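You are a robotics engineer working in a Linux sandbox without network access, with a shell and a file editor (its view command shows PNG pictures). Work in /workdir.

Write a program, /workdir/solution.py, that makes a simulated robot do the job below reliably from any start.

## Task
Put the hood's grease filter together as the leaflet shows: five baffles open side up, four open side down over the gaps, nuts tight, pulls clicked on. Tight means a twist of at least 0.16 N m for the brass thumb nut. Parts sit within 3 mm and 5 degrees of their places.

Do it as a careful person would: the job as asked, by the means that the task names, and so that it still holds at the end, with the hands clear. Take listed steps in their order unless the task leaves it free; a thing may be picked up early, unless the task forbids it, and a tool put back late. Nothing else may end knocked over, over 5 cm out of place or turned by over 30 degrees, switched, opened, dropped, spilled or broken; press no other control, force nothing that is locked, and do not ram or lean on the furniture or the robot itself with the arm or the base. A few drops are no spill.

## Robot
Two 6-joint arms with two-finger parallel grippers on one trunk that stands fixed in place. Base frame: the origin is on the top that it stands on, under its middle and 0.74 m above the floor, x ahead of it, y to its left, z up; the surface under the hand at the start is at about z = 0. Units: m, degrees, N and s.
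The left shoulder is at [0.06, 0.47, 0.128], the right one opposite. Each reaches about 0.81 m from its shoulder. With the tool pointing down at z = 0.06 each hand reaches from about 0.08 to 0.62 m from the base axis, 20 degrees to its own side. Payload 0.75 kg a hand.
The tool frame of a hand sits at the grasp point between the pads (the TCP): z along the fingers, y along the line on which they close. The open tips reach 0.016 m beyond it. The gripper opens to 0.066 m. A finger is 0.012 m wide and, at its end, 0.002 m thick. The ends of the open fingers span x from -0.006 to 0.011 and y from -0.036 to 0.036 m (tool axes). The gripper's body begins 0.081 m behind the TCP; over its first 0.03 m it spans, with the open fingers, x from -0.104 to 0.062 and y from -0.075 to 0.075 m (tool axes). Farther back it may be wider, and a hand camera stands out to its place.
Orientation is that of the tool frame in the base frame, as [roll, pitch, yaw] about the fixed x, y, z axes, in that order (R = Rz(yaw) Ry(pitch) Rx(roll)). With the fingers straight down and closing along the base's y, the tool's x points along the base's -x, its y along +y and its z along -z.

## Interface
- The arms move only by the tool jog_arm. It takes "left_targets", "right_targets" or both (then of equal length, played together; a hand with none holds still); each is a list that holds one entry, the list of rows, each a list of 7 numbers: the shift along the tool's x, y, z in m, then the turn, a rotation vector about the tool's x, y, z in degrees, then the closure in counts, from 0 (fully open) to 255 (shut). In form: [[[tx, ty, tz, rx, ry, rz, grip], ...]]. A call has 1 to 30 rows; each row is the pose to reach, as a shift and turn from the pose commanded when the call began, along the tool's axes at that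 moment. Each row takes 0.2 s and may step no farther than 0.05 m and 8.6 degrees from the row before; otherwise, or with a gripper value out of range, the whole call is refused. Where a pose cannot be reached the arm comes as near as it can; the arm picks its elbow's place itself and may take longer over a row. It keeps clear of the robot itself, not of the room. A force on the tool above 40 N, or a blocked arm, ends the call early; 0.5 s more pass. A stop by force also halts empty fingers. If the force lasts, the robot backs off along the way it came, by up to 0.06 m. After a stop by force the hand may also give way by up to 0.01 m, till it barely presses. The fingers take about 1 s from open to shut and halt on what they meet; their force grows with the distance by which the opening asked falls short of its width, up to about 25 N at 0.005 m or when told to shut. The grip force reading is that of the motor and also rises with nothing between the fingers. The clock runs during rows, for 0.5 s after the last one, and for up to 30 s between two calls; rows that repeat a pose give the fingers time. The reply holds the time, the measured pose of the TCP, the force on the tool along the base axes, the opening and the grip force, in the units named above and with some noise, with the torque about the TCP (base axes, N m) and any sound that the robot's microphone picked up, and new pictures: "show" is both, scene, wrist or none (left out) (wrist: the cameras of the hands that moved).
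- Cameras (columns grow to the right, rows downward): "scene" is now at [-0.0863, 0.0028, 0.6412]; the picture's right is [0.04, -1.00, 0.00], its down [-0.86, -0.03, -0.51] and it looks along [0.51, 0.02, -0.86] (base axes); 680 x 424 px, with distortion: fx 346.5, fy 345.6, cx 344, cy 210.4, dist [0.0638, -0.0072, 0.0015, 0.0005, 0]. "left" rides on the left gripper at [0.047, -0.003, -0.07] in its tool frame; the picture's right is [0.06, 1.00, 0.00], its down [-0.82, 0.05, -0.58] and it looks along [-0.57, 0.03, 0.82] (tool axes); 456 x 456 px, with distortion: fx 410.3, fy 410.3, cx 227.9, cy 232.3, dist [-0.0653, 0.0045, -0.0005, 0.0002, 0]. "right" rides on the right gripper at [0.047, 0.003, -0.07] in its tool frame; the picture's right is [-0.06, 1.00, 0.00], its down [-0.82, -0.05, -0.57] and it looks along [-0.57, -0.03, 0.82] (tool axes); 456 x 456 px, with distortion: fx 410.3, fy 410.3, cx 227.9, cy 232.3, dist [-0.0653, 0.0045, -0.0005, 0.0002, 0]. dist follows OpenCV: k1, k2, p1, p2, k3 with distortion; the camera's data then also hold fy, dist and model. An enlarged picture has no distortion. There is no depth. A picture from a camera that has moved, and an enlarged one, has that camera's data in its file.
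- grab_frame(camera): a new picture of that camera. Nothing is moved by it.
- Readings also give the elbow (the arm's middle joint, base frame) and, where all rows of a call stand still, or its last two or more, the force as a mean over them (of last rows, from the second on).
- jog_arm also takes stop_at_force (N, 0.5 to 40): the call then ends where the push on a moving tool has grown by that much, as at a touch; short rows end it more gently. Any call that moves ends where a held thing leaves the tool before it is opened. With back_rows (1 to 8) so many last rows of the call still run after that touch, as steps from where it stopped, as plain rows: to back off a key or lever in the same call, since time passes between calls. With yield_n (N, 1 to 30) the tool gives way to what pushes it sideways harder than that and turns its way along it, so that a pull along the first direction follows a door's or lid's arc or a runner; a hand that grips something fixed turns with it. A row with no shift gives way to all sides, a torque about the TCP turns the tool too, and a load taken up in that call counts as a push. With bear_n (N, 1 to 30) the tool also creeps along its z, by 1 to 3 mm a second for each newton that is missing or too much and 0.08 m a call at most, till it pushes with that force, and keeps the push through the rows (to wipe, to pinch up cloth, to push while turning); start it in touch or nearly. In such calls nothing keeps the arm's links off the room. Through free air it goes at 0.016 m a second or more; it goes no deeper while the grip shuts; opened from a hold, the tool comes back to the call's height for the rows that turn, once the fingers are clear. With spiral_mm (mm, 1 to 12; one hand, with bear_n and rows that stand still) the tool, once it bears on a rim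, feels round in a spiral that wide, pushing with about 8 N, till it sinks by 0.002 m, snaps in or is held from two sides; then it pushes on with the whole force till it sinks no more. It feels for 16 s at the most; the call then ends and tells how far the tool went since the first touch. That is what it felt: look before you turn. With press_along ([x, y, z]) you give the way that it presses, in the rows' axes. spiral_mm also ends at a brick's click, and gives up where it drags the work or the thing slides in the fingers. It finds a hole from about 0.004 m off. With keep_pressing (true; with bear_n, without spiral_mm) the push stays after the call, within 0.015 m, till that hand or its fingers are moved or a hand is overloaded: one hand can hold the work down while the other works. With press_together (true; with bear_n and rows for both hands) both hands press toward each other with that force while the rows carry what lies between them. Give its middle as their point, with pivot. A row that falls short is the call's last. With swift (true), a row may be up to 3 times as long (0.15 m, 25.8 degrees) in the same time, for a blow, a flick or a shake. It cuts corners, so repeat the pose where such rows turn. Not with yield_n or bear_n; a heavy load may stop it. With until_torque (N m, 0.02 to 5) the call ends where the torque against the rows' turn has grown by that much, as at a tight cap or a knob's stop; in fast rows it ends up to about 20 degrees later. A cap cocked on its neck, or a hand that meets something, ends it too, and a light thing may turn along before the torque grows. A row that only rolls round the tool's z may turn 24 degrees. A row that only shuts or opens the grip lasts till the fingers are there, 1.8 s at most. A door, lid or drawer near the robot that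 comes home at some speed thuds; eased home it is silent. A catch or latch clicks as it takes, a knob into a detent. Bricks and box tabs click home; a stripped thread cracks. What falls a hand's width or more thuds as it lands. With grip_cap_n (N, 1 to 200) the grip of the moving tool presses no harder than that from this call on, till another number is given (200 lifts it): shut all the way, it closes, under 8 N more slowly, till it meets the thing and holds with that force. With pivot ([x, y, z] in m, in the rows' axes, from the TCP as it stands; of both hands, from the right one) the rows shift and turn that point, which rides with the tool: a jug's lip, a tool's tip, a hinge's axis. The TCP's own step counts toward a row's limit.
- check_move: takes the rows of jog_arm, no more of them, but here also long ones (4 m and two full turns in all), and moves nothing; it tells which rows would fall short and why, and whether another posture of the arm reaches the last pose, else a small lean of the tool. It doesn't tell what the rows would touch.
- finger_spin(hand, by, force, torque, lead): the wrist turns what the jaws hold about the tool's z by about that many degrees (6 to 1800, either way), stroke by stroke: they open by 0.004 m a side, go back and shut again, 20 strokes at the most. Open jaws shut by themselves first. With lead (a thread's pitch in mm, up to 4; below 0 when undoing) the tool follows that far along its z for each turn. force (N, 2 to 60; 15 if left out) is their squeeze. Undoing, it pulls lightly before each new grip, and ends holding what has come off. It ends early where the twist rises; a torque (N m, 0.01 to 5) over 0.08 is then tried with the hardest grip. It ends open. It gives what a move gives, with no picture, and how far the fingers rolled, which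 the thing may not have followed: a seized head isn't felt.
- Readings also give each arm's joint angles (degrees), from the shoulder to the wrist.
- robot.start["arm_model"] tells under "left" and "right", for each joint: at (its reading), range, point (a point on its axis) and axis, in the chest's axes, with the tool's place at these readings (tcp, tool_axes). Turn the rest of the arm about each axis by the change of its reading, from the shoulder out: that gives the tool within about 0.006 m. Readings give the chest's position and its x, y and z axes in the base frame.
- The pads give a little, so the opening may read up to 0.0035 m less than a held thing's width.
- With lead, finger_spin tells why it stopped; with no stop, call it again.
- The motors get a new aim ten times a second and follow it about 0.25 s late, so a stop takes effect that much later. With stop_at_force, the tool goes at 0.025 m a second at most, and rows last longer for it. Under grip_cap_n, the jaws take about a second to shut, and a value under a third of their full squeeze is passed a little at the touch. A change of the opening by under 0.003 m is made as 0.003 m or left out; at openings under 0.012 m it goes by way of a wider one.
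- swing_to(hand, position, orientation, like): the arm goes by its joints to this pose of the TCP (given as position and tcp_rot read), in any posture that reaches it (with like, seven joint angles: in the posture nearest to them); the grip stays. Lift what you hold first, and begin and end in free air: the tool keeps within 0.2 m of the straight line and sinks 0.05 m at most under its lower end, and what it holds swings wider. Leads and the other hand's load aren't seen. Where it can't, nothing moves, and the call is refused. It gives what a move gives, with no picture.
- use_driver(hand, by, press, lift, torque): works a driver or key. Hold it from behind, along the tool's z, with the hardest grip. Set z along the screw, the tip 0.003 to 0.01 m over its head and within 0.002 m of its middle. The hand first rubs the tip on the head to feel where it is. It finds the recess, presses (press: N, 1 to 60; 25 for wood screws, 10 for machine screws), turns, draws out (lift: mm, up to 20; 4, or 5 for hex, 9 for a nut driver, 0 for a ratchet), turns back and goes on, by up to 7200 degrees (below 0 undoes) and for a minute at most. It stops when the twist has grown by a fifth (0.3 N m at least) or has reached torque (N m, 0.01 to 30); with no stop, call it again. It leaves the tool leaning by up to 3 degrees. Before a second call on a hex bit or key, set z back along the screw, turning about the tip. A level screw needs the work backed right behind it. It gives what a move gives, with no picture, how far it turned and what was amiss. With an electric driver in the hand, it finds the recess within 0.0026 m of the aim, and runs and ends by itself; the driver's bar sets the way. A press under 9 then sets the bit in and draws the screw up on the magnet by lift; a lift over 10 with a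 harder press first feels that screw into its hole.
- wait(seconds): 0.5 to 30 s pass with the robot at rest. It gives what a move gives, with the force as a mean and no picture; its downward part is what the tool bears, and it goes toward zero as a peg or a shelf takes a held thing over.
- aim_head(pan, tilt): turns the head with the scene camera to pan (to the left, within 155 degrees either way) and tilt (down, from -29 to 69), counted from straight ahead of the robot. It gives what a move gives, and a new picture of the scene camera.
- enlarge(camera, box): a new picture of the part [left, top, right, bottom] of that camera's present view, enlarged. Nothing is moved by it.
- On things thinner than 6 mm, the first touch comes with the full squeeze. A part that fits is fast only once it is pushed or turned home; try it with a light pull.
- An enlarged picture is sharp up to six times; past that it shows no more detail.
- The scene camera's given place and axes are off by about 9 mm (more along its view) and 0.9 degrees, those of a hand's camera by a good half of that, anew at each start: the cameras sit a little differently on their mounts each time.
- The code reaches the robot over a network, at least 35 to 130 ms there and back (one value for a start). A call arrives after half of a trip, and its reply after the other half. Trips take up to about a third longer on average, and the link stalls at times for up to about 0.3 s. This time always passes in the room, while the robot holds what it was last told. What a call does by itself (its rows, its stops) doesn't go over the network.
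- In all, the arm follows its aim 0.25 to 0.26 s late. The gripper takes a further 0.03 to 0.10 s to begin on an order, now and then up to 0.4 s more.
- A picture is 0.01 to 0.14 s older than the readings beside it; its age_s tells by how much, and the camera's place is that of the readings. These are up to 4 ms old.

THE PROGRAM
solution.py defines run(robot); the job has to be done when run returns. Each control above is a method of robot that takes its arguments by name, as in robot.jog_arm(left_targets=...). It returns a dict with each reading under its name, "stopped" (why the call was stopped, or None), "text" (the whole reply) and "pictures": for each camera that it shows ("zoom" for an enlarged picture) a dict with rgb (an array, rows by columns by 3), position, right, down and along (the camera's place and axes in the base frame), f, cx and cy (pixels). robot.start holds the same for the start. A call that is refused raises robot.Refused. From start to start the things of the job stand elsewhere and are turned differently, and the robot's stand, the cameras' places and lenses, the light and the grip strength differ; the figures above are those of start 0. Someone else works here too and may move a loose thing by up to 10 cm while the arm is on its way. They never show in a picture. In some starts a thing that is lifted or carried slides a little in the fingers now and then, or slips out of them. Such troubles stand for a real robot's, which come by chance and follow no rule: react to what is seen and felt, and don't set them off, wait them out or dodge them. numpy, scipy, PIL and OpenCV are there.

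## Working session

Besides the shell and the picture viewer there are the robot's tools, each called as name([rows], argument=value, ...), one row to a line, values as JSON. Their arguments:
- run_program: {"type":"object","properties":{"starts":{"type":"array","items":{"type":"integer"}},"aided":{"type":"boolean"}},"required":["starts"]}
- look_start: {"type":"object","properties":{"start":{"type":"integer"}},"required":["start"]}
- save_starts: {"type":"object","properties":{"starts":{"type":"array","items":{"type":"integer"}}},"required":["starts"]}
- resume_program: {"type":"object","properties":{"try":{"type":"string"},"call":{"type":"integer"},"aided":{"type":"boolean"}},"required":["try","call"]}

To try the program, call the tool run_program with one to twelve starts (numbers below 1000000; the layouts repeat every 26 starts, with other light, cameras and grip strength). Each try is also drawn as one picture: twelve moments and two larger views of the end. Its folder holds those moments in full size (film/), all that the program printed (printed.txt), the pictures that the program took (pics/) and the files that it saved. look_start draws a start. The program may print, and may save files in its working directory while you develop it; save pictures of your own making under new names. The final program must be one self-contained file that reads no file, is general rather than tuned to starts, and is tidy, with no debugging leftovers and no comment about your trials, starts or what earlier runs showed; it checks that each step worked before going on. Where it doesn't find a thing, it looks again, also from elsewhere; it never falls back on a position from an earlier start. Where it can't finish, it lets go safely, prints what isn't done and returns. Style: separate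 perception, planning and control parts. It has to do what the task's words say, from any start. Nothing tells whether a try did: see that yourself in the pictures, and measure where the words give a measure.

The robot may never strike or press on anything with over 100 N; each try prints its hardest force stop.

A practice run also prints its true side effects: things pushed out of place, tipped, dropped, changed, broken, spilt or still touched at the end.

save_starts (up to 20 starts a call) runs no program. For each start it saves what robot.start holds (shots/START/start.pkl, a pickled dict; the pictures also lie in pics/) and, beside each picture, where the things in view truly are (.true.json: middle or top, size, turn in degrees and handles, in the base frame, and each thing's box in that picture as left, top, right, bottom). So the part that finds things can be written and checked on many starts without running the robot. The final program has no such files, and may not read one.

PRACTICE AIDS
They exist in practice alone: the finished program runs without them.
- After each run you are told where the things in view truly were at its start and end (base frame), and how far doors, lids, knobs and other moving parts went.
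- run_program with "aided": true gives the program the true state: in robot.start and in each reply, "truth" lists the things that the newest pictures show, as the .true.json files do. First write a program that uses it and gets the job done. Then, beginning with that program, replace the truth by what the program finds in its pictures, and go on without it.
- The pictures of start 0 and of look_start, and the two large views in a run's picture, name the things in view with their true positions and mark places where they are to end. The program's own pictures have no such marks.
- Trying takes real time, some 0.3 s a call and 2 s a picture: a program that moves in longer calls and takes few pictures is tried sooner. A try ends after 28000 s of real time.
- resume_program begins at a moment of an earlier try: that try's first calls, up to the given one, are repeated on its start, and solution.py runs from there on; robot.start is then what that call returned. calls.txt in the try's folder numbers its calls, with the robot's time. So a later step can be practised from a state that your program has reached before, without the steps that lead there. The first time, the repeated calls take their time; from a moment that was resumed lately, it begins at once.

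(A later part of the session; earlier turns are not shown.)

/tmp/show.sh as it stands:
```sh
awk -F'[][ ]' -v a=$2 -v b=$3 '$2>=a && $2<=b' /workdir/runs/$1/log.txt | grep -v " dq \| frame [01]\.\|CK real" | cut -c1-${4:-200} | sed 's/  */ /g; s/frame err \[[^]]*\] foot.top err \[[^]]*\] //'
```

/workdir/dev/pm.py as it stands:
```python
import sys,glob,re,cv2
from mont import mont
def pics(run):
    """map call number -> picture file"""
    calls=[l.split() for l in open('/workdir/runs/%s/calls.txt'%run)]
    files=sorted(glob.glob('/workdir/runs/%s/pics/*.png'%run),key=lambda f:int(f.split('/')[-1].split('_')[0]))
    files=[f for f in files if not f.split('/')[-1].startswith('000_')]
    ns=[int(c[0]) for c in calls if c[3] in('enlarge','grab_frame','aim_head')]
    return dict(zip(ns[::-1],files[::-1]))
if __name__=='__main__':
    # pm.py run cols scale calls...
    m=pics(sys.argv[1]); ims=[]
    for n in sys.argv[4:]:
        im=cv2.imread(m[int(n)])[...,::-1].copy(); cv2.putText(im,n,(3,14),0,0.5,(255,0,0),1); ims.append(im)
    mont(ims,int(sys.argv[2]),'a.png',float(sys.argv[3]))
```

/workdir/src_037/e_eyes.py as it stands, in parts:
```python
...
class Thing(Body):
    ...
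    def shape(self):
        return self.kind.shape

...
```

run_program(starts=[142,155,131,134,137,139,141,151], aided=true)

```text
start 142: the program ran to its end; ended at 691 s after 432 calls; force stops 0; side effects: none; picture: runs/037_start142/film.png
truly, at the start (base frame, m): filter frame middle [0.37, 0.07, 0.025], turned -90.0 degrees; filter baffle middle [0.33, 0.511, 0.016], turned 90.0 degrees; filter baffle middle [0.33, 0.453, 0.016], turned 90.0 degrees; filter baffle middle [0.33, 0.395, 0.016], turned -90.0 degrees; filter baffle middle [0.33, 0.337, 0.016], turned 90.0 degrees; filter baffle middle [0.33, 0.279, 0.016], turned -90.0 degrees; filter baffle middle [0.33, -0.129, 0.016], turned 90.0 degrees; filter baffle middle [0.33, -0.185, 0.016], turned -90.0 degrees; filter baffle middle [0.33, -0.241, 0.016], turned 90.0 degrees; filter baffle middle [0.33, -0.297, 0.016], turned 90.0 degrees; blue clamp bar middle [0.493, 0.395, 0.021], turned -90.0 degrees; blue clamp bar middle [0.493, -0.255, 0.021], turned -90.0 degrees; black pull middle [0.396, -0.349, 0.023], turned 90.0 degrees; black pull middle [0.266, -0.469, 0.014], turned -161.0 degrees; brass thumb nut middle [0.306, -0.511, 0.007], turned -143.0 degrees; brass thumb nut middle [0.156, -0.368, 0.007], turned -98.0 degrees
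truly, at the end (base frame, m): filter frame middle [0.329, 0.056, 0.025], turned -89.0 degrees; filter baffle middle [0.33, 0.511, 0.016], turned 90.0 degrees; filter baffle middle [0.33, 0.453, 0.016], turned 90.0 degrees; filter baffle middle [0.329, 0.056, 0.011], turned -89.0 degrees; filter baffle middle [0.332, -0.039, 0.011], turned 91.0 degrees; filter baffle middle [0.328, 0.104, 0.011], turned -89.0 degrees; filter baffle middle [0.33, -0.13, 0.016], turned 90.0 degrees; filter baffle middle [0.33, 0.008, 0.011], turned -89.0 degrees; filter baffle middle [0.33, -0.241, 0.016], turned 90.0 degrees; filter baffle middle [0.278, 0.087, 0.032], turned -95.0 degrees; blue clamp bar middle [0.493, 0.395, 0.021], turned -90.0 degrees; blue clamp bar middle [0.493, -0.255, 0.021], turned -90.0 degrees; black pull middle [0.396, -0.349, 0.023], turned 90.0 degrees; black pull middle [0.266, -0.469, 0.014], turned -161.0 degrees; brass thumb nut middle [0.306, -0.511, 0.007], turned -143.0 degrees; brass thumb nut middle [0.156, -0.368, 0.007], turned -98.0 degrees
Trying again: the left arm stopped: the held thing left the tool (forced).
Trying again: the right arm stopped: the held thing left the tool (forced).
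Trying again: the left arm stopped: the held thing left the tool (forced).
Trying again: the left hand missed the baffle.
Trying again: the left hand missed the baffle.
Trying again: the right hand missed the baffle.
Trying again: the left hand missed the baffle.
Trying again: the right hand missed the baffle.
Trying again: the left hand missed the baffle.
Trying again: the left hand missed the baffle.
Trying again: the left hand missed the baffle.
Not done: lower baffle, upper baffle, upper baffle, upper baffle, upper baffle, clamp bar, clamp bar, thumb nut, thumb nut, thumb nut, thumb nut, pull, pull.

start 155: the program ran to its end; ended at 767 s after 448 calls; force stops 1, the hardest at 42 N; side effects: none; picture: runs/037_start155/film.png
truly, at the start (base frame, m): filter frame middle [0.386, 0.059, 0.025], turned -90.0 degrees; filter baffle middle [0.33, 0.511, 0.016], turned 90.0 degrees; filter baffle middle [0.33, 0.453, 0.016], turned 90.0 degrees; filter baffle middle [0.33, 0.395, 0.016], turned -90.0 degrees; filter baffle middle [0.33, 0.337, 0.016], turned 90.0 degrees; filter baffle middle [0.33, 0.279, 0.016], turned -90.0 degrees; filter baffle middle [0.33, -0.129, 0.016], turned 90.0 degrees; filter baffle middle [0.33, -0.185, 0.016], turned -90.0 degrees; filter baffle middle [0.33, -0.241, 0.016], turned 90.0 degrees; filter baffle middle [0.33, -0.297, 0.016], turned 90.0 degrees; blue clamp bar middle [0.493, 0.395, 0.021], turned -90.0 degrees; blue clamp bar middle [0.493, -0.255, 0.021], turned -90.0 degrees; black pull middle [0.396, -0.349, 0.023], turned 90.0 degrees; black pull middle [0.598, -0.261, 0.014], turned -133.0 degrees; brass thumb nut middle [0.354, -0.465, 0.007], turned -34.0 degrees; brass thumb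 nut middle [0.101, -0.108, 0.007], turned 72.0 degrees
truly, at the end (base frame, m): filter frame middle [0.343, 0.043, 0.025], turned -89.0 degrees; filter baffle middle [0.33, 0.511, 0.016], turned 90.0 degrees; filter baffle middle [0.33, 0.453, 0.016], turned 90.0 degrees; filter baffle middle [0.344, -0.004, 0.011], turned -89.0 degrees; filter baffle middle [0.33, 0.337, 0.016], turned 90.0 degrees; filter baffle middle [0.343, 0.044, 0.011], turned -89.0 degrees; filter baffle middle [0.334, -0.122, 0.016], turned 89.0 degrees; filter baffle middle [0.345, -0.052, 0.011], turned -89.0 degrees; filter baffle middle [0.342, 0.092, 0.011], turned -89.0 degrees; filter baffle middle [0.264, -0.133, 0.023], turned 81.0 degrees; blue clamp bar middle [0.493, 0.395, 0.021], turned -90.0 degrees; blue clamp bar middle [0.493, -0.255, 0.021], turned -90.0 degrees; black pull middle [0.396, -0.349, 0.023], turned 90.0 degrees; black pull middle [0.598, -0.261, 0.014], turned -133.0 degrees; brass thumb nut middle [0.354, -0.465, 0.007], turned -34.0 degrees; brass thumb nut middle [0.101, -0.108, 0.007], turned 72.0 degrees
Trying again: the left arm stopped: stopped in row 6 (left hand): the held thing left the tool; the commanded pose is now the measured one.
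Trying again: the right arm stopped: the held thing left the tool (forced).
Trying again: the right fingers have met something above the baffle.
Trying again: the right arm stopped: stopped in row 4 (right hand): the force on the tool passed its limit at 42 N (the readings are from after the stop); the commanded pose is now the measured one.
Trying again: the baffle isn't where it was.
Trying again: the right fingers have met something above the baffle.
Trying again: the right hand missed the baffle.
Trying again: the right hand missed the baffle.
Trying again: the baffle isn't where it was.
Trying again: the left hand missed the baffle.
Trying again: the right hand missed the baffle.
Not done: lower baffle, upper baffle, upper baffle, upper baffle, upper baffle, clamp bar, clamp bar, thumb nut, thumb nut, thumb nut, thumb nut, pull, pull.

start 131: the program ran to its end; ended at 1993 s after 1476 calls; force stops 1, the hardest at 57 N; side effects: none; picture: runs/037_start131/film.png
truly, at the start (base frame, m): filter frame middle [0.37, -0.13, 0.025], turned -90.0 degrees; filter baffle middle [0.33, 0.311, 0.016], turned 90.0 degrees; filter baffle middle [0.33, 0.253, 0.016], turned 90.0 degrees; filter baffle middle [0.33, 0.195, 0.016], turned -90.0 degrees; filter baffle middle [0.33, 0.137, 0.016], turned 90.0 degrees; filter baffle middle [0.33, 0.079, 0.016], turned -90.0 degrees; filter baffle middle [0.33, -0.329, 0.016], turned 90.0 degrees; filter baffle middle [0.33, -0.385, 0.016], turned -90.0 degrees; filter baffle middle [0.33, -0.441, 0.016], turned 90.0 degrees; filter baffle middle [0.33, -0.497, 0.016], turned 90.0 degrees; blue clamp bar middle [0.493, 0.195, 0.021], turned -90.0 degrees; blue clamp bar middle [0.493, -0.455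, 0.021], turned -90.0 degrees; black pull middle [0.396, -0.549, 0.023], turned 90.0 degrees; black pull middle [0.288, -0.654, 0.014], turned 52.0 degrees; brass thumb nut middle [0.209, -0.563, 0.011], turned 142.0 degrees; brass thumb nut middle [0.133, -0.308, 0.007], turned -162.0 degrees
truly, at the end (base frame, m): 
Trying again: the left arm stopped: the held thing left the tool (forced).
Trying again: the left arm stopped: the held thing left the tool (forced).
Trying again: the right arm stopped: the held thing left the tool (forced).
Trying again: the right arm stopped: the held thing left the tool (forced).
Trying again: the left arm stopped: the held thing left the tool (forced).
Trying again: the pull isn't where it was.
Trying again: the left arm stopped: stopped in row 6 (left hand): the force on the tool passed its limit at 57 N (the readings are from after the stop); the commanded pose is now the measured one.
Trying again: the pull isn't where it was.
Trying again: the pull isn't where it was.
Trying again: the pull isn't where it was.
Trying again: the pull isn't where it was.
Trying again: the pull isn't where it was.
Trying again: no pull is to be seen that can be taken and brought to its seat.
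Trying again: the pull isn't where it was.
Trying again: no pull is to be seen that can be taken and brought to its seat.
Trying again: no pull is to be seen that can be taken and brought to its seat.
Not done: pull.

start 134: the program ran to its end; ended at 2327 s after 1546 calls; force stops 0; side effects: filter pull is still touched; picture: runs/037_start134/film.png
truly, at the start (base frame, m): filter frame middle [0.33, -0.036, 0.025], turned -88.0 degrees; filter baffle middle [0.28, 0.411, 0.016], turned 90.0 degrees; filter baffle middle [0.28, 0.353, 0.016], turned 90.0 degrees; filter baffle middle [0.28, 0.295, 0.016], turned -90.0 degrees; filter baffle middle [0.28, 0.237, 0.016], turned 90.0 degrees; filter baffle middle [0.28, 0.179, 0.016], turned -90.0 degrees; filter baffle middle [0.28, -0.229, 0.016], turned 90.0 degrees; filter baffle middle [0.28, -0.285, 0.016], turned -90.0 degrees; filter baffle middle [0.28, -0.341, 0.016], turned 90.0 degrees; filter baffle middle [0.28, -0.397, 0.016], turned 90.0 degrees; blue clamp bar middle [0.443, 0.295, 0.021], turned -90.0 degrees; blue clamp bar middle [0.443, -0.355, 0.021], turned -90.0 degrees; black pull middle [0.346, -0.449, 0.023], turned 90.0 degrees; black pull middle [0.518, -0.315, 0.014], turned 8.0 degrees; brass thumb nut middle [0.24, -0.57, 0.007], turned -103.0 degrees; brass thumb nut middle [0.384, -0.6, 0.007], turned 169.0 degrees
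truly, at the end (base frame, m): filter frame middle [0.339, -0.003, 0.025], turned -83.0 degrees; filter baffle middle [0.346, -0.049, 0.011], turned -83.0 degrees; filter baffle middle [0.352, -0.097, 0.011], turned -83.0 degrees; filter baffle middle [0.327, 0.093, 0.011], turned -83.0 degrees; filter baffle middle [0.33, 0.07, 0.017], turned 97.0 degrees; filter baffle middle [0.333, 0.046, 0.011], turned -83.0 degrees; filter baffle middle [0.348, -0.074, 0.017], turned 97.0 degrees; filter baffle middle [0.339, -0.002, 0.011], turned -83.0 degrees; filter baffle middle [0.342, -0.026, 0.017], turned 97.0 degrees; filter baffle middle [0.336, 0.022, 0.017], turned 97.0 degrees; blue clamp bar middle [0.22, -0.019, 0.031], turned -83.0 degrees; blue clamp bar middle [0.458, 0.014, 0.031], turned 97.0 degrees; black pull middle [0.333, -0.056, 0.152], turned -27.0 degrees; black pull middle [0.356, -0.136, 0.043], turned 140.0 degrees; brass thumb nut middle [0.207, 0.081, 0.04], turned -97.0 degrees; brass thumb nut middle [0.232, -0.117, 0.04], turned -111.0 degrees
Trying again: the right arm stopped: the held thing left the tool (forced).
Trying again: the left arm stopped: the held thing left the tool (forced).
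Trying again: the right arm stopped: the held thing left the tool (forced).
Trying again: the left arm stopped: the held thing left the tool (forced).
Trying again: the right arm stopped: the held thing left the tool (forced).
Trying again: the right arm stopped: the held thing left the tool (forced).
Trying again: the right arm stopped: the held thing left the tool (forced).
Trying again: no pull is to be seen that can be taken and brought to its seat.
Trying again: the pull isn't where it was.
Trying again: the pull isn't where it was.
Trying again: the right arm stopped: the held thing left the tool (forced).
Trying again: the frame isn't where it was.
Trying again: the pull isn't where it was.
Trying again: the pull isn't where it was.
Trying again: the pull isn't where it was.
Trying again: the right arm stopped: the held thing left the tool (forced).

start 137: the program ran to its end; ended at 2068 s after 1383 calls; force stops 0; side effects: none; picture: runs/037_start137/film.png
truly, at the start (base frame, m): filter frame middle [0.37, 0.02, 0.025], turned -90.0 degrees; filter baffle middle [0.33, 0.461, 0.016], turned 90.0 degrees; filter baffle middle [0.33, 0.403, 0.016], turned 90.0 degrees; filter baffle middle [0.33, 0.345, 0.016], turned -90.0 degrees; filter baffle middle [0.33, 0.287, 0.016], turned 90.0 degrees; filter baffle middle [0.33, 0.229, 0.016], turned -90.0 degrees; filter baffle middle [0.33, -0.179, 0.016], turned 90.0 degrees; filter baffle middle [0.33, -0.235, 0.016], turned -90.0 degrees; filter baffle middle [0.33, -0.291, 0.016], turned 90.0 degrees; filter baffle middle [0.33, -0.347, 0.016], turned 90.0 degrees; blue clamp bar middle [0.493, 0.345, 0.021], turned -90.0 degrees; blue clamp bar middle [0.493, -0.305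, 0.021], turned -90.0 degrees; black pull middle [0.396, -0.399, 0.023], turned 90.0 degrees; black pull middle [0.504, -0.501, 0.014], turned -176.0 degrees; brass thumb nut middle [0.342, -0.452, 0.016], turned -50.0 degrees; brass thumb nut middle [0.31, -0.532, 0.007], turned -86.0 degrees
truly, at the end (base frame, m): filter frame middle [0.357, 0.012, 0.025], turned -88.0 degrees; filter baffle middle [0.36, -0.084, 0.011], turned -88.0 degrees; filter baffle middle [0.356, 0.083, 0.017], turned 92.0 degrees; filter baffle middle [0.354, 0.06, 0.011], turned -88.0 degrees; filter baffle middle [0.357, 0.035, 0.017], turned 92.0 degrees; filter baffle middle [0.357, 0.011, 0.011], turned -88.0 degrees; filter baffle middle [0.359, -0.06, 0.017], turned 92.0 degrees; filter baffle middle [0.359, -0.036, 0.011], turned -88.0 degrees; filter baffle middle [0.357, -0.012, 0.017], turned 92.0 degrees; filter baffle middle [0.355, 0.107, 0.011], turned 92.0 degrees; blue clamp bar middle [0.477, 0.015, 0.031], turned -88.0 degrees; blue clamp bar middle [0.237, 0.009, 0.031], turned -89.0 degrees; black pull middle [0.353, 0.147, 0.042], turned 178.0 degrees; black pull middle [0.361, -0.123, 0.042], turned -131.0 degrees; brass thumb nut middle [0.479, -0.085, 0.04], turned -30.0 degrees; brass thumb nut middle [0.234, 0.108, 0.04], turned 135.0 degrees
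Trying again: the right arm stopped: the held thing left the tool (forced).
Trying again: the right arm stopped: the held thing left the tool (forced).
Trying again: the left arm stopped: the held thing left the tool (forced).
Trying again: the left hand missed the baffle.
Trying again: the left fingers have met something above the baffle.
Trying again: the baffle isn't where it was.
Trying again: the baffle isn't where it was.
Trying again: the left hand missed the baffle.
Trying again: the left hand missed the baffle.
Trying again: the clamp bar doesn't go into its seat.
Trying again: the clamp bar doesn't go into its seat.
Trying again: there is no place to set the clamp bar down.
Trying again: the right arm stopped: the held thing left the tool (forced).
Trying again: the right arm stopped: the held thing left the tool (forced).
Trying again: the right arm stopped: the held thing left the tool (forced).
Trying again: the right arm stopped: the held thing left the tool (forced).
Trying again: the right arm stopped: the held thing left the tool (forced).
Trying again: the right arm stopped: the held thing left the tool (forced).
Trying again: the left arm stopped: the held thing left the tool (forced).
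The grease filter is put together.

start 139: the program ran to its end; ended at 801 s after 499 calls; force stops 0; side effects: none; picture: runs/037_start139/film.png
truly, at the start (base frame, m): filter frame middle [0.37, -0.13, 0.025], turned -90.0 degrees; filter baffle middle [0.33, 0.311, 0.016], turned 90.0 degrees; filter baffle middle [0.33, 0.253, 0.016], turned 90.0 degrees; filter baffle middle [0.388, 0.438, 0.007], turned -74.0 degrees; filter baffle middle [0.33, 0.137, 0.016], turned 90.0 degrees; filter baffle middle [0.33, 0.079, 0.016], turned -90.0 degrees; filter baffle middle [0.33, -0.329, 0.016], turned 90.0 degrees; filter baffle middle [0.33, -0.385, 0.016], turned -90.0 degrees; filter baffle middle [0.33, -0.441, 0.016], turned 90.0 degrees; filter baffle middle [0.33, -0.497, 0.016], turned 90.0 degrees; blue clamp bar middle [0.493, 0.195, 0.021], turned -90.0 degrees; blue clamp bar middle [0.493, -0.455, 0.021], turned -90.0 degrees; black pull middle [0.396, -0.549, 0.023], turned 90.0 degrees; black pull middle [0.583, -0.656, 0.014], turned 51.0 degrees; brass thumb nut middle [0.068, -0.316, 0.007], turned -50.0 degrees; brass thumb nut middle [0.393, -0.651, 0.007], turned -87.0 degrees
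truly, at the end (base frame, m): filter frame middle [0.333, -0.146, 0.025], turned -90.0 degrees; filter baffle middle [0.33, 0.311, 0.016], turned 90.0 degrees; filter baffle middle [0.333, -0.146, 0.011], turned 90.0 degrees; filter baffle middle [0.332, -0.05, 0.011], turned 90.0 degrees; filter baffle middle [0.333, -0.242, 0.011], turned -90.0 degrees; filter baffle middle [0.334, -0.194, 0.011], turned 90.0 degrees; filter baffle middle [0.33, -0.329, 0.016], turned 90.0 degrees; filter baffle middle [0.333, -0.097, 0.011], turned -90.0 degrees; filter baffle middle [0.33, -0.441, 0.016], turned 90.0 degrees; filter baffle middle [0.35, -0.21, 0.025], turned 89.0 degrees; blue clamp bar middle [0.493, 0.195, 0.021], turned -90.0 degrees; blue clamp bar middle [0.493, -0.455, 0.021], turned -90.0 degrees; black pull middle [0.396, -0.549, 0.023], turned 90.0 degrees; black pull middle [0.583, -0.656, 0.014], turned 51.0 degrees; brass thumb nut middle [0.068, -0.316, 0.007], turned -50.0 degrees; brass thumb nut middle [0.393, -0.651, 0.007], turned -87.0 degrees
Trying again: the baffle isn't where it was.
Trying again: the left arm stopped: the held thing left the tool (forced).
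Trying again: the left arm stopped: the held thing left the tool (forced).
Trying again: the left arm stopped: the held thing left the tool (forced).
Trying again: the right arm stopped: the held thing left the tool (forced).
Trying again: the right hand missed the baffle.
Trying again: the right hand missed the baffle.
Trying again: the right hand missed the baffle.
Trying again: the right hand missed the baffle.
Trying again: the right hand missed the baffle.
Trying again: the right hand missed the baffle.
Trying again: the right hand missed the baffle.
Not done: upper baffle, upper baffle, upper baffle, upper baffle, clamp bar, clamp bar, thumb nut, thumb nut, thumb nut, thumb nut, pull, pull.

start 141: the program ran to its end; ended at 989 s after 668 calls; force stops 0; side effects: baffle is still touched; picture: runs/037_start141/film.png
truly, at the start (base frame, m): filter frame middle [0.37, 0.07, 0.025], turned -90.0 degrees; filter baffle middle [0.33, 0.511, 0.016], turned 90.0 degrees; filter baffle middle [0.33, 0.453, 0.016], turned 90.0 degrees; filter baffle middle [0.33, 0.395, 0.016], turned -90.0 degrees; filter baffle middle [0.33, 0.337, 0.016], turned 90.0 degrees; filter baffle middle [0.33, 0.279, 0.016], turned -90.0 degrees; filter baffle middle [0.33, -0.129, 0.016], turned 90.0 degrees; filter baffle middle [0.29, -0.178, 0.016], turned 92.0 degrees; filter baffle middle [0.33, -0.241, 0.016], turned 90.0 degrees; filter baffle middle [0.33, -0.297, 0.016], turned 90.0 degrees; blue clamp bar middle [0.493, 0.395, 0.021], turned -90.0 degrees; blue clamp bar middle [0.493, -0.255, 0.021], turned -90.0 degrees; black pull middle [0.396, -0.349, 0.023], turned 90.0 degrees; black pull middle [0.377, -0.452, 0.014], turned -122.0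 degrees; brass thumb nut middle [0.626, -0.342, 0.007], turned 49.0 degrees; brass thumb nut middle [0.166, -0.347, 0.007], turned -5.0 degrees
truly, at the end (base frame, m): filter frame middle [0.336, 0.05, 0.025], turned -91.0 degrees; filter baffle middle [0.337, 0.073, 0.017], turned 90.0 degrees; filter baffle middle [0.39, 0.264, 0.024], turned -100.0 degrees; filter baffle middle [0.336, 0.001, 0.011], turned -91.0 degrees; filter baffle middle [0.318, -0.039, 0.182], turned -14.0 degrees; filter baffle middle [0.337, 0.049, 0.011], turned -91.0 degrees; filter baffle middle [0.337, 0.145, 0.011], turned -91.0 degrees; filter baffle middle [0.336, -0.046, 0.011], turned -91.0 degrees; filter baffle middle [0.335, -0.022, 0.017], turned 90.0 degrees; filter baffle middle [0.337, 0.097, 0.011], turned -90.0 degrees; blue clamp bar middle [0.493, 0.395, 0.021], turned -90.0 degrees; blue clamp bar middle [0.493, -0.255, 0.021], turned -90.0 degrees; black pull middle [0.396, -0.349, 0.023], turned 90.0 degrees; black pull middle [0.377, -0.452, 0.014], turned -122.0 degrees; brass thumb nut middle [0.626, -0.342, 0.007], turned 49.0 degrees; brass thumb nut middle [0.166, -0.347, 0.007], turned -5.0 degrees
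Trying again: the right arm stopped: the held thing left the tool (forced).
Trying again: the left arm stopped: the held thing left the tool (forced).
Trying again: the left arm stopped: the held thing left the tool (forced).
Trying again: the left arm stopped: the held thing left the tool (forced).
Trying again: the left arm stopped: the held thing left the tool (forced).
Trying again: the left arm stopped: the held thing left the tool (forced).
Trying again: the left arm stopped: the held thing left the tool (forced).
Trying again: the left arm stopped: the held thing left the tool (forced).
Trying again: the upper baffle doesn't go into its seat.
Trying again: the upper baffle doesn't go into its seat.
Trying again: there is no place to set the baffle down.
Trying again: the baffle doesn't show to the other hand.
Trying again: there is no place to set the baffle down.
Trying again: the baffle doesn't show to the other hand.
Trying again: there is no place to set the baffle down.
Trying again: the baffle doesn't show to the other hand.
Trying again: there is no place to set the baffle down.
Trying again: the baffle doesn't show to the other hand.
Not done: upper baffle, upper baffle, clamp bar, clamp bar, thumb nut, thumb nut, thumb nut, thumb nut, pull, pull.

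start 151: the program ran to its end; ended at 652 s after 364 calls; force stops 0; side effects: none; picture: runs/037_start151/film.png
truly, at the start (base frame, m): filter frame middle [0.371, 0.078, 0.025], turned -90.0 degrees; filter baffle middle [0.33, 0.511, 0.016], turned 90.0 degrees; filter baffle middle [0.33, 0.453, 0.016], turned 90.0 degrees; filter baffle middle [0.33, 0.395, 0.016], turned -90.0 degrees; filter baffle middle [0.33, 0.337, 0.016], turned 90.0 degrees; filter baffle middle [0.585, 0.416, 0.007], turned -172.0 degrees; filter baffle middle [0.325, -0.115, 0.016], turned 90.0 degrees; filter baffle middle [0.325, -0.171, 0.016], turned -90.0 degrees; filter baffle middle [0.325, -0.227, 0.016], turned 90.0 degrees; filter baffle middle [0.325, -0.283, 0.016], turned 90.0 degrees; blue clamp bar middle [0.493, 0.395, 0.021], turned -90.0 degrees; blue clamp bar middle [0.488, -0.241, 0.021], turned -90.0 degrees; black pull middle [0.391, -0.335, 0.023], turned 90.0 degrees; black pull middle [0.212, -0.434, 0.014], turned 166.0 degrees; brass thumb nut middle [0.248, -0.449, 0.007], turned -87.0 degrees; brass thumb nut middle [0.261, -0.508, 0.007], turned 34.0 degrees
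truly, at the end (base frame, m): filter frame middle [0.331, 0.052, 0.025], turned -90.0 degrees; filter baffle middle [0.33, 0.511, 0.016], turned 90.0 degrees; filter baffle middle [0.33, 0.453, 0.016], turned 90.0 degrees; filter baffle middle [0.332, 0.052, 0.011], turned -90.0 degrees; filter baffle middle [0.33, 0.337, 0.016], turned 90.0 degrees; filter baffle middle [0.585, 0.416, 0.007], turned -172.0 degrees; filter baffle middle [0.325, -0.116, 0.016], turned 90.0 degrees; filter baffle middle [0.332, -0.043, 0.011], turned 90.0 degrees; filter baffle middle [0.325, -0.228, 0.016], turned 90.0 degrees; filter baffle middle [0.325, -0.284, 0.016], turned 90.0 degrees; blue clamp bar middle [0.493, 0.395, 0.021], turned -90.0 degrees; blue clamp bar middle [0.488, -0.242, 0.021], turned -90.0 degrees; black pull middle [0.391, -0.336, 0.023], turned 90.0 degrees; black pull middle [0.212, -0.434, 0.014], turned 166.0 degrees; brass thumb nut middle [0.248, -0.449, 0.007], turned -87.0 degrees; brass thumb nut middle [0.261, -0.508, 0.007], turned 34.0 degrees
Trying again: the baffle isn't where it was.
Trying again: the right fingers have met something above the baffle.
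Trying again: the right hand missed the baffle.
Trying again: the right hand missed the baffle.
Trying again: the right hand missed the baffle.
Trying again: the right fingers have met something above the baffle.
Trying again: the right hand missed the baffle.
Trying again: the right hand missed the baffle.
Not done: lower baffle, lower baffle, lower baffle, upper baffle, upper baffle, upper baffle, upper baffle, clamp bar, clamp bar, thumb nut, thumb nut, thumb nut, thumb nut, pull, pull.
```

```bash
cd /workdir; grep -n "SETBACK\|PICK\|FORCED\| thing [bm]" runs/037_start151/log.txt | cut -c1-170
```

```text
147:[99 174s]   thing mat (359 -243 0.0 yaw -0.1 tilt 0.0)
148:[99 174s]   thing mat (373 392 -0.0 yaw -0.0 tilt 0.0)
149:[99 174s]   thing baffle (322 -230 16.1 yaw -0.1 tilt 180.0)
150:[99 174s]   thing baffle (322 -174 16.0 yaw -0.1 tilt 0.0)
151:[99 174s]   thing baffle (322 -118 16.1 yaw -0.1 tilt 180.0)
152:[99 174s]   thing baffle (322 -286 16.1 yaw -0.1 tilt 180.0)
153:[99 174s]   thing baffle (327 334 16.0 yaw -0.0 tilt 180.0)
154:[99 174s]   thing baffle (332 450 16.1 yaw -0.0 tilt 180.0)
155:[99 174s]   thing baffle (332 508 16.1 yaw -0.0 tilt 180.0)
156:[99 174s]   thing baffle (332 392 16.0 yaw -0.0 tilt 0.0)
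157:[99 174s]   thing baffle MISSING
192:[133 228s] PICK lower baffle play 14 [0. 0.] left (332 391 16.0 yaw -0.0 tilt 0.0) grip [ 4. -0. 13.  0. -0.  0.] 2.0s
244:[154 257s] PICK lower baffle play 14 [  0. -96.] right (324 -173 16.1 yaw -0.3 tilt 0.0) grip [ 4.  0. 13.  0. -0. -0.] 1.7s
296:[178 295s] PICK lower baffle play 14 [  0. -48.] right (434 -195 49.4 yaw 87.8 tilt 35.6) grip [  1.7   1.5  13.4  -7.  -10.   -0.6] 1.6s
299:[180 301s] SETBACK the baffle isn't where it was
389:[213 308s] PICK lower baffle play 14 [  0. -48.] right (325 -55 38.2 yaw -179.7 tilt 9.9) grip [-17.7   0.   23.6  15.7  -0.  179.3] 0.4s
396:[219 376s] PICK lower baffle play 14 [  0. -48.] right (328 -55 28.2 yaw -179.9 tilt 6.7) grip [19.  0. 23. -0. -0. -0.] 0.4s
403:[225 387s] PICK lower baffle play 14 [  0. -48.] left (343 -57 16.2 yaw -179.7 tilt 3.5) grip [ 26.   -2.9  22.6   0.  -21.9 178.7] 0.7s
408:[231 403s] PICK lower baffle play 14 [  0. -48.] left (323 -55 25.1 yaw 0.7 tilt 3.4) grip [-19.  -0.  23.   0.  -0. 180.] 0.4s
413:[235 412s] PICK lower baffle play 14 [  0. -48.] right (323 -55 28.3 yaw -179.6 tilt 3.8) grip [19.  0. 23.  0. -0. -0.] 0.4s
423:[244 434s] SETBACK the right fingers have met something above the baffle
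432:[251 444s] PICK lower baffle play 14 [  0. -48.] left (326 -56 20.3 yaw -179.3 tilt 2.3) grip [34.  -1.5 22.9  7.  -0.   0. ] 0.6s
437:[255 456s] PICK lower baffle play 14 [  0. -48.] right (348 -65 34.6 yaw 0.2 tilt 3.1) grip [-19.  -0.  23.   0.  -0. 180.] 0.7s
448:[265 479s] SETBACK the right hand missed the baffle
458:[273 490s] PICK lower baffle play 14 [  0. -48.] right (345 -59 28.4 yaw -0.3 tilt 7.7) grip [34.  0. 23.  0. -0.  0.] 0.4s
463:[277 499s] PICK lower baffle play 14 [  0. -48.] right (318 -56 31.4 yaw 0.9 tilt 3.5) grip [ -4.  -0.  23.   0.  -0. 180.] 0.5s
472:[284 511s] SETBACK the right hand missed the baffle
483:[292 522s] PICK lower baffle play 14 [  0. -48.] right (322 -66 26.4 yaw 0.2 tilt 1.1) grip [34.  0. 23.  0.  0. -0.] 0.4s
488:[296 531s] PICK lower baffle play 14 [  0. -48.] right (293 -67 28.5 yaw 0.3 tilt 1.6) grip [-11.  -0.  23.   0.  -0.  -0.] 0.4s
497:[302 538s] SETBACK the right hand missed the baffle
508:[310 547s] PICK lower baffle play 14 [  0. -48.] right (346 -66 22.7 yaw 0.1 tilt 1.3) grip [ -4.  -0.  23.   0.  -0. 180.] 0.8s
518:[317 562s] SETBACK the right fingers have met something above the baffle
527:[324 572s] PICK lower baffle play 14 [  0. -48.] right (336 -66 18.3 yaw -0.1 tilt 2.2) grip [35.1  1.5 22.1 -7.  10.   0.6] 0.4s
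536:[331 585s] SETBACK the right hand missed the baffle
547:[339 594s] PICK lower baffle play 14 [  0. -48.] right (327 -66 34.6 yaw -0.2 tilt 11.5) grip [ 26.   0.  23.   0.  -0. 180.] 0.4s
556:[346 609s] SETBACK the right hand missed the baffle
566:[354 620s] PICK lower baffle play 14 [  0. -48.] left (331 -66 27.4 yaw -0.0 tilt 8.5) grip [-35.2  -0.   22.2 -15.7  -0.  179.3] 0.3s
571:[358 632s] PICK lower baffle play 14 [  0. -48.] right (348 -77 30.9 yaw 179.4 tilt 7.5) grip [-19.  -0.  23.   0.  -0. 180.] 0.4s
```

```bash
cd /workdir; cat > /tmp/fm.py <<'E'
import sys,cv2,numpy as np
# fm.py run cols height names...
run,cols,h=sys.argv[1],int(sys.argv[2]),int(sys.argv[3])
ims=[cv2.imread('/workdir/runs/%s/fits/%s.jpg'%(run,n.zfill(5 if n[-1]=='H' else 4))) for n in sys.argv[4:]]
ims=[cv2.resize(i,None,fx=h/i.shape[0],fy=h/i.shape[0],interpolation=cv2.INTER_AREA)[:h] for i in ims if i is not None]
rows=[np.hstack(ims[k:k+cols]) for k in range(0,len(ims),cols)]; w=max(r.shape[1] for r in rows)
cv2.imwrite('/workdir/a.png',np.vstack([np.pad(r,((0,0),(0,w-r.shape[1]),(0,0))) for r in rows]))
E
sed -n 1,192p runs/037_start151/log.txt | grep -v " dq \| frame [01]\.\| thing \|mat \| bar \|nut \|pull " | cut -c1-175 | sed 's/  */ /g' | sed 's/ of .*//' | grep -v "^.*try" | head -70
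```

```text
[9 14s] ok H leaflet 0.57 ext 47 u 2.1 [14.4 -8.7 0.7 -0. 2.6 0.1]
[11 19s] ok w fingers 0.94 ext 32 u 1.8 [-0.6 3.1 6. 0.1 -0.1 -0.1]
[13 22s] ok w fingers 0.82 ext 35 u 0.7 [ 0. 0.1 -0. 0.1 -0. 0.1]
[19 33s] calibrated left [-0.35 0.31 -0.79 1.12 0.46 -0.9 ] cam [-3.3 3.1 -5.3 0.2 0.1 0.1] head [-1. 4.4 -0.4 0.6 -0.8 0.9]
[23 43s] ok w fingers 0.89 ext 31 u 1.3 [-1.7 -2. 0.8 -0.3 -0.1 0.2]
[25 52s] ok w fingers 0.84 ext 33 u 1.3 [ 0. -0.1 0. -0.1 -0.1 -0.2]
[31 63s] calibrated right [ 0.64 0.02 0.14 -2.34 -0.07 -1.29] cam [ 2.7 -0.8 -1.6 0.1 -0.4 -0.3] head [-0.8 3.9 -0. 0.6 -0.8 0.8]
[31 63s] CK real 114 cpu 12 open [5, 4, 2, 4, 2]
[45 75s] borrowed 0
[47 85s] borrowed 0
[53 108s] borrowed 0
[53 108s] ok H baffle 0.86/p0.90 ext 95 u 0.7 [-0.5 -0.6 -0.1 0. 0.1 0.2]
[54 108s] NO H baffle 0.69/p0.87 ext 127 u 1.1 [10. -0.2 0.2 -0. -0. -0.2]
[54 108s] borrowed 0
[54 108s] ok H baffle 0.71/p0.89 ext 129 u 0.4 [-0.1 0. 0.2 -0. -0. 0. ]
[55 108s] borrowed 0
[55 108s] ok H baffle 0.76/p0.89 ext 109 u 1.2 [ 9.7 0.8 -0.2 0. 0. 0.2]
[56 108s] borrowed 0
[56 108s] ok H baffle 0.89/p0.92 ext 91 u 0.6 [-1.4 0. -0.1 -0. 0. 0.2]
[57 108s] NO H baffle 0.66/p0.44 ext 114 u 3.3 [-1.2 1.5 -3.8 7.2 8.9 -2.3]
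[58 108s] borrowed 0
[58 108s] ok H baffle 0.92/p0.90 ext 88 u 1.0 [-8.3 1.6 0.1 -0. 0. -0. ]
[60 115s] borrowed 0
[60 115s] ok H baffle 0.90/p0.90 ext 96 u 0.6 [ 0.1 1.6 -0.1 -0. 0. 0.1]
[61 115s] borrowed 0
[61 115s] ok H baffle 0.92/p0.89 ext 93 u 0.5 [ 0.1 1.7 -0.1 0. 0. 0.1]
[62 115s] borrowed 0
[62 115s] ok H baffle 0.78/p0.87 ext 125 u 1.1 [ 9.5 -1.2 -0.1 0. 0. -0.1]
[63 115s] NO H baffle 0.60/p0.41 ext 107 u 2.5 [ 5. -4.7 -0.4 -8.9 -6.3 2.7]
[64 115s] NO H baffle 0.63/p0.49 ext 109 u 2.8 [ -2.9 6.3 4.6 -15.5 -2.9 1. ]
[65 115s] NO H baffle 0.59/p0.38 ext 109 u 2.4 [ 0.9 -7.5 -2.8 -11.8 -1.8 1.4]
[66 115s] NO H baffle 0.66/p0.58 ext 120 u 0.3 [-0.4 1.4 -0. 0. 0. -0.2]
[67 115s] NO H baffle 0.63/p0.41 ext 110 u 2.8 [ 12. -8.2 -3.5 -11.7 -1.9 1.4]
[68 115s] NO H baffle 0.67/p0.24 ext 81 u 3.0 [ -0. -1.4 -10.4 -16.8 0.1 0.5]
[69 115s] NO H baffle 0.61/p0.33 ext 107 u 3.7 [ 4.6 -3.8 16.7 -4.6 6.3 -1.5]
[71 129s] NO H baffle 0.43/p0.49 ext 103 u 1.9 [ 4.8 0.1 0.4 -5.2 1.3 -0.9]
[72 129s] NO H baffle 0.79/p0.64 ext 98 u 3.2 [ 0.1 -2.8 14.8 8.5 -1.1 2.9]
[72 129s] NO H baffle 0.78/p0.72 ext 93 u 3.0 [ 0.1 12.9 -6.4 6.7 -1.8 2.1]
[73 129s] NO H baffle 0.70/p0.52 ext 101 u 4.3 [ -0.1 -24.2 1.5 5.6 -0.7 -0.1]
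[74 129s] NO H baffle 0.73/p0.55 ext 109 u 3.0 [-3.1 -5.8 13.5 8.5 -0.4 0.8]
[74 129s] NO H baffle 0.78/p0.60 ext 63 u 2.3 [-0.8 -0. -1.3 15.6 -0.7 0.9]
[75 129s] NO H baffle 0.69/p0.51 ext 104 u 2.9 [ 1. 4.3 15.3 7.7 0.3 -0.7]
[76 129s] NO H baffle 0.69/p0.46 ext 102 u 3.4 [ 1. 5.1 17.9 7.6 -0.6 -1.1]
[77 129s] NO H baffle 0.63/p0.44 ext 108 u 1.9 [ 2.9 5.1 1.3 0.1 -5.2 -1.4]
[78 129s] NO H baffle 0.58/p0.71 ext 124 u 0.8 [ 5.6 -2.3 0.1 -0. 0. -0.4]
[78 129s] NO H baffle 0.57/p0.45 ext 128 u 1.4 [ 0.7 -3.2 -0.3 8.8 -0.7 0.2]
[79 129s] NO H baffle 0.60/p0.51 ext 125 u 1.6 [-0.7 1. 0.2 10.7 0.5 -1.3]
[80 129s] NO H baffle 0.69/p0.74 ext 115 u 2.7 [-6.2 11.6 -6.3 -3.4 -1.9 -0.3]
[80 129s] NO H baffle 0.81/p0.79 ext 94 u 1.0 [ 0.3 3.7 -2.9 2.7 -1.5 -0.9]
[81 129s] NO H baffle 0.76/p0.49 ext 98 u 3.4 [-0.6 17.6 6.1 5.6 2.1 -1.3]
[81 129s] borrowed 24
[81 129s] NO H baffle 0.70/p0.88 ext 118 u 0.6 [ 0.8 -0.2 -1.9 3.3 -0.7 0.1]
[82 129s] NO H baffle 0.68/p0.52 ext 109 u 3.4 [ 6.2 16.5 4.4 -0.6 -4.3 -1.2]
[83 129s] NO H baffle 0.80/p0.68 ext 82 u 3.3 [-2.6 17.8 -4.9 -5.5 -0.2 0.1]
[84 129s] NO H baffle 0.65/p0.69 ext 119 u 1.7 [ 0. 7.6 -6. -3.3 0.3 -0.1]
[84 129s] borrowed 20
[84 129s] NO H baffle 0.69/p0.82 ext 117 u 1.0 [ 0.5 2.4 4.5 -3. -0.5 0.3]
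[85 129s] NO H baffle 0.68/p0.49 ext 99 u 2.7 [ 1.7 -1.4 -4.4 -2.4 -8.8 0.3]
[86 129s] NO H baffle 0.68/p0.44 ext 99 u 1.7 [ 1.6 -0.3 1.6 -9.9 -2.8 0.4]
[99 174s] CK real 410 cpu 95 open [5, 4, 2, 4, 2]
[99 174s] PULL FRAME ('left', array([-37.12, -14.89, 0. ]))
[103 183s] slid l 36 [ 1.5 -0.9 1.2 -0.2 -0.1 -0.1] [ 0. -1. 2.]
[104 185s] open l 0 -> 37.7 [-0. 2. 5.] [ 0.6 -0.9 0.1 -0.1 -0.2 -0.1]
[105 187s] slid l 35 [15.3 5.3 0.2 0.2 -0.6 1. ] [ 3. 5. -5.]
[106 188s] slid l 35 [16.3 5.6 0.2 0.2 -0.8 1.1] [ 3. 5. -4.]
[107 189s] slid l 35 [-3.5 -1.2 0.2 -0.1 0.1 -0.1] [ 0. -5. 2.]
[108 191s] open l 54 -> 54.8 [-0. 1. 0.] [-3.5 -1.2 0.2 -0.1 0.1 -0.1]
[109 192s] slid l 104 [-1.1 -0.8 -1.5 0. 0. 0.1] [ 1. -2. -4.]
[112 194s] CK real 445 cpu 97 open [5, 4, 2, 4, 2]
[126 206s] NO H baffle 0.63/p0.46 ext 114 u 3.3 [-2.7 0.7 -2.6 7. 9.3 -1.7]
```

```bash
cd /workdir; grep -n "try baffle (5[5-9]\|try baffle (6" -A2 runs/037_start151/log.txt | cut -c1-250 | sed 's/  */ /g' | head -40; sh /tmp/show.sh 037_start151 112 133 150 | sed 's/ of .*//' | head -40
```

```text
73:[71 129s] try baffle (603 -166 22.0 yaw -6.0 tilt 3.8)
74-[71 129s] NO H baffle 0.43/p0.49 ext 103 u 1.9 [ 4.8 0.1 0.4 -5.2 1.3 -0.9] of 0.43/2 0.41/2 0.38/-5 0.41/-1 0.39/-0 0.40/1 0.26/-16 0.40/-1 0.36/-3 0.42/-6 0.49/-2 (#0)
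75-[72 129s] try baffle (448 -203 16.0 yaw 90.0 tilt 0.0)
--
85:[75 129s] try baffle (562 407 7.0 yaw -82.0 tilt 0.0)
86-[75 129s] NO H baffle 0.69/p0.51 ext 104 u 2.9 [ 1. 4.3 15.3 7.7 0.3 -0.7] of 0.50/13 0.51/14 0.52/3 0.54/4 0.49/5 0.53/10 0.60/16 0.69/26 0.51/4 0.50/5 0.51/4 0.55/9 (#7)
87-[76 129s] try baffle (534 390 31.0 yaw -82.0 tilt 8.5)
--
319:[193 308s] try baffle (603 -164 25.0 yaw -6.0 tilt 1.5)
320-[193 308s] NO H baffle 0.53/p0.53 ext 80 u 1.6 [-0.8 -0.5 0.9 -4.6 -0.8 0.2] of 0.34/-7 0.49/7 0.53/10 0.39/-3 0.34/-7 0.42/-4 0.40/-7 0.32/-7 0.34/-7 (#2)
321-[194 308s] try baffle (314 -151 16.0 yaw 0.0 tilt 0.0)
[126 206s] try baffle (547 385 44.0 yaw -82.0 tilt 19.6)
[126 206s] NO H baffle 0.63/p0.46 ext 114 u 3.3 [-2.7 0.7 -2.6 7. 9.3 -1.7]
[127 206s] try baffle (422 226 7.0 yaw 2.0 tilt 0.0)
[127 206s] NO H baffle 0.61/p0.37 ext 75 u 1.7 [ 0.9 -1.6 -0.8 10.5 1.5 -0.6]
[128 206s] try baffle (350 -71 43.0 yaw 2.0 tilt 4.7)
[128 206s] NO H baffle 0.60/p0.40 ext 111 u 2.7 [-3.1 -6.9 0.1 -5.1 -3.4 -2.2]
[129 206s] try baffle (456 12 49.0 yaw 90.0 tilt 7.7)
[129 206s] NO H baffle 0.60/p0.48 ext 113 u 3.8 [ -0.9 -11. 7.6 -16.3 -4.8 -4.7]
[131 223s] try baffle (341 729 7.0 yaw 0.0 tilt 0.0)
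[131 223s] NO H baffle 0.63/p0.59 ext 113 u 3.3 [ 5.5 12.2 5.7 15. 0.5 0.2]
[131 223s] try baffle (357 752 7.0 yaw 0.4 tilt 0.0)
[131 223s] NO H baffle 0.63/p0.46 ext 109 u 2.1 [-2.5 -2.4 -3. 13.6 -0.1 -0.3]
[133 228s] try baffle (447 -202 16.0 yaw 90.0 tilt 0.0)
[133 228s] borrowed 0
[133 228s] ok H baffle 0.85/p0.83 ext 94 u 3.2 [-1.4 -2.2 15. 7.6 0.9 -2.9]
[133 228s] PICK lower baffle play 14 [0. 0.] left (332 391 16.0 yaw -0.0 tilt 0.0) grip [ 4. -0. 13. 0. -0. 0.] 2.0s
```

```bash
cd /workdir; ls runs/037_start151/ck | tr '\n' ' '; ls runs/037_start151/fits | tr '\n' ' ' | cut -c1-1500; cat dev/replay.py
```

```text
0031.pkl 0099.pkl 0112.pkl 0141.pkl 0154.pkl 0164.pkl 0178.pkl 0181.pkl 0213.pkl 0219.pkl 0225.pkl 0231.pkl 0235.pkl 0245.pkl 0251.pkl 0255.pkl 0267.pkl 0273.pkl 0277.pkl 0286.pkl 0292.pkl 0296.pkl 0304.pkl 0310.pkl 0318.pkl 0324.pkl 0333.pkl 0339.pkl 0348.pkl 0354.pkl 0358.pkl 0007H.jpg 0009H.jpg 0011.jpg 0013.jpg 0015.jpg 0017.jpg 0019.jpg 0023.jpg 0025.jpg 0027.jpg 0029.jpg 0031.jpg 0045H.jpg 0047H.jpg 0049H.jpg 0051H.jpg 0053H.jpg 0054H.jpg 0055H.jpg 0056H.jpg 0057H.jpg 0058H.jpg 0060H.jpg 0061H.jpg 0062H.jpg 0063H.jpg 0064H.jpg 0065H.jpg 0066H.jpg 0067H.jpg 0068H.jpg 0069H.jpg 0071H.jpg 0072H.jpg 0073H.jpg 0074H.jpg 0075H.jpg 0076H.jpg 0077H.jpg 0078H.jpg 0079H.jpg 0080H.jpg 0081H.jpg 0082H.jpg 0083H.jpg 0084H.jpg 0085H.jpg 0086H.jpg 0087H.jpg 0088H.jpg 0089H.jpg 0090H.jpg 0091H.jpg 0092H.jpg 0093H.jpg 0094H.jpg 0095H.jpg 0096H.jpg 0097H.jpg 0099H.jpg 0102.jpg 0112.jpg 0112H.jpg 0126H.jpg 0127H.jpg 0128H.jpg 0129H.jpg 0131H.jpg 0133H.jpg 0135.jpg 0137.jpg 0141.jpg 0143.jpg 0145.jpg 0146H.jpg 0148.jpg 0150.jpg 0154.jpg 0154H.jpg 0158.jpg 0160.jpg 0164.jpg 0167.jpg 0169.jpg 0170H.jpg 0172.jpg 0174.jpg 0178.jpg 0178H.jpg 0180.jpg 0183H.jpg 0184H.jpg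 0185H.jpg 0186H.jpg 0187H.jpg 0189H.jpg 0190H.jpg 0191H.jpg 0192H.jpg 0193H.jpg 0194H.jpg 0195H.jpg 0196H.jpg 0197H.jpg 0198H.jpg 0199H.jpg 0200H.jpg 0201H.jpg 0202H.jpg 0203H.jpg 0204H.jpg 0205H.jpg 0206H.jpg 0207H.jpg 0208H.jpg 0209H.jpg 0210H.jpg 0211H.jpg 0212H.jpg 0213H.jpg 0216.jpg 0218.jpg 0222.jpg 0224.jpg 0230.jpg 0234.jpg 0240.jpg 0242.jpg 0248H.jpg 0249H.jpg 0250H.jpg 0251H.jpg 0254.jpg 0260.jpg 0262.jpg 0270H.jpg 0271H.jpg 0272H.jpg 0273H.jpg 0276.jpg 0280.jpg 0282.jpg 0289H.jpg 0290H.jpg 0291H.jpg 0292H.jpg 0295.jpg 0298.jpg 0300.jpg 0307H.jpg 0308H.jpg 0309H.jpg 0310H.jpg 0313.jpg 0315.jp
"""offline replay of stored pictures against checkpoints"""
import json,re,os,glob
from pm import pics as _pics
def picture(run,call,_c={}):
    if run not in _c: _c[run]=_pics(run)
    f=_c[run][call]; d=json.load(open(f[:-4]+'.json')); d['rgb']=cv2.imread(f)[...,::-1]
    d['name']=f[:-4].split('_')[-1]
    return d
def view_of(job,run,call):
    d=picture(run,call); v=View(d)
    if d['name'] in SIDES:
        h=job.bench.hands[d['name']]; h._move_to(h.linkage.solve(v.reported@inv(h.camera.nominal))); v.camera=h.camera; v.side=d['name']
    else:
        job.eyes.head.nominal=v.reported; v.camera=job.eyes.head; v.side=None
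    return v
def cks(run): return sorted(int(f[-8:-4]) for f in glob.glob('/workdir/runs/%s/ck/*.pkl'%run))
def loglines(run):
    out=[]
    for l in open('/workdir/runs/%s/log.txt'%run):
        m=re.match(r'\[(\d+) \d+s\] (.*)',l)
        if m: out.append((int(m.group(1)),re.sub(' +',' ',m.group(2).strip())))
    return out
def nums(s): return np.array([float(x) for x in re.findall(r'-?\d+\.?\d*',s)])
```

```bash
cd /workdir; python3 /tmp/fm.py 037_start151 3 300 75H 76H 133H 81H 213H 240
```

```text
(no output)
```

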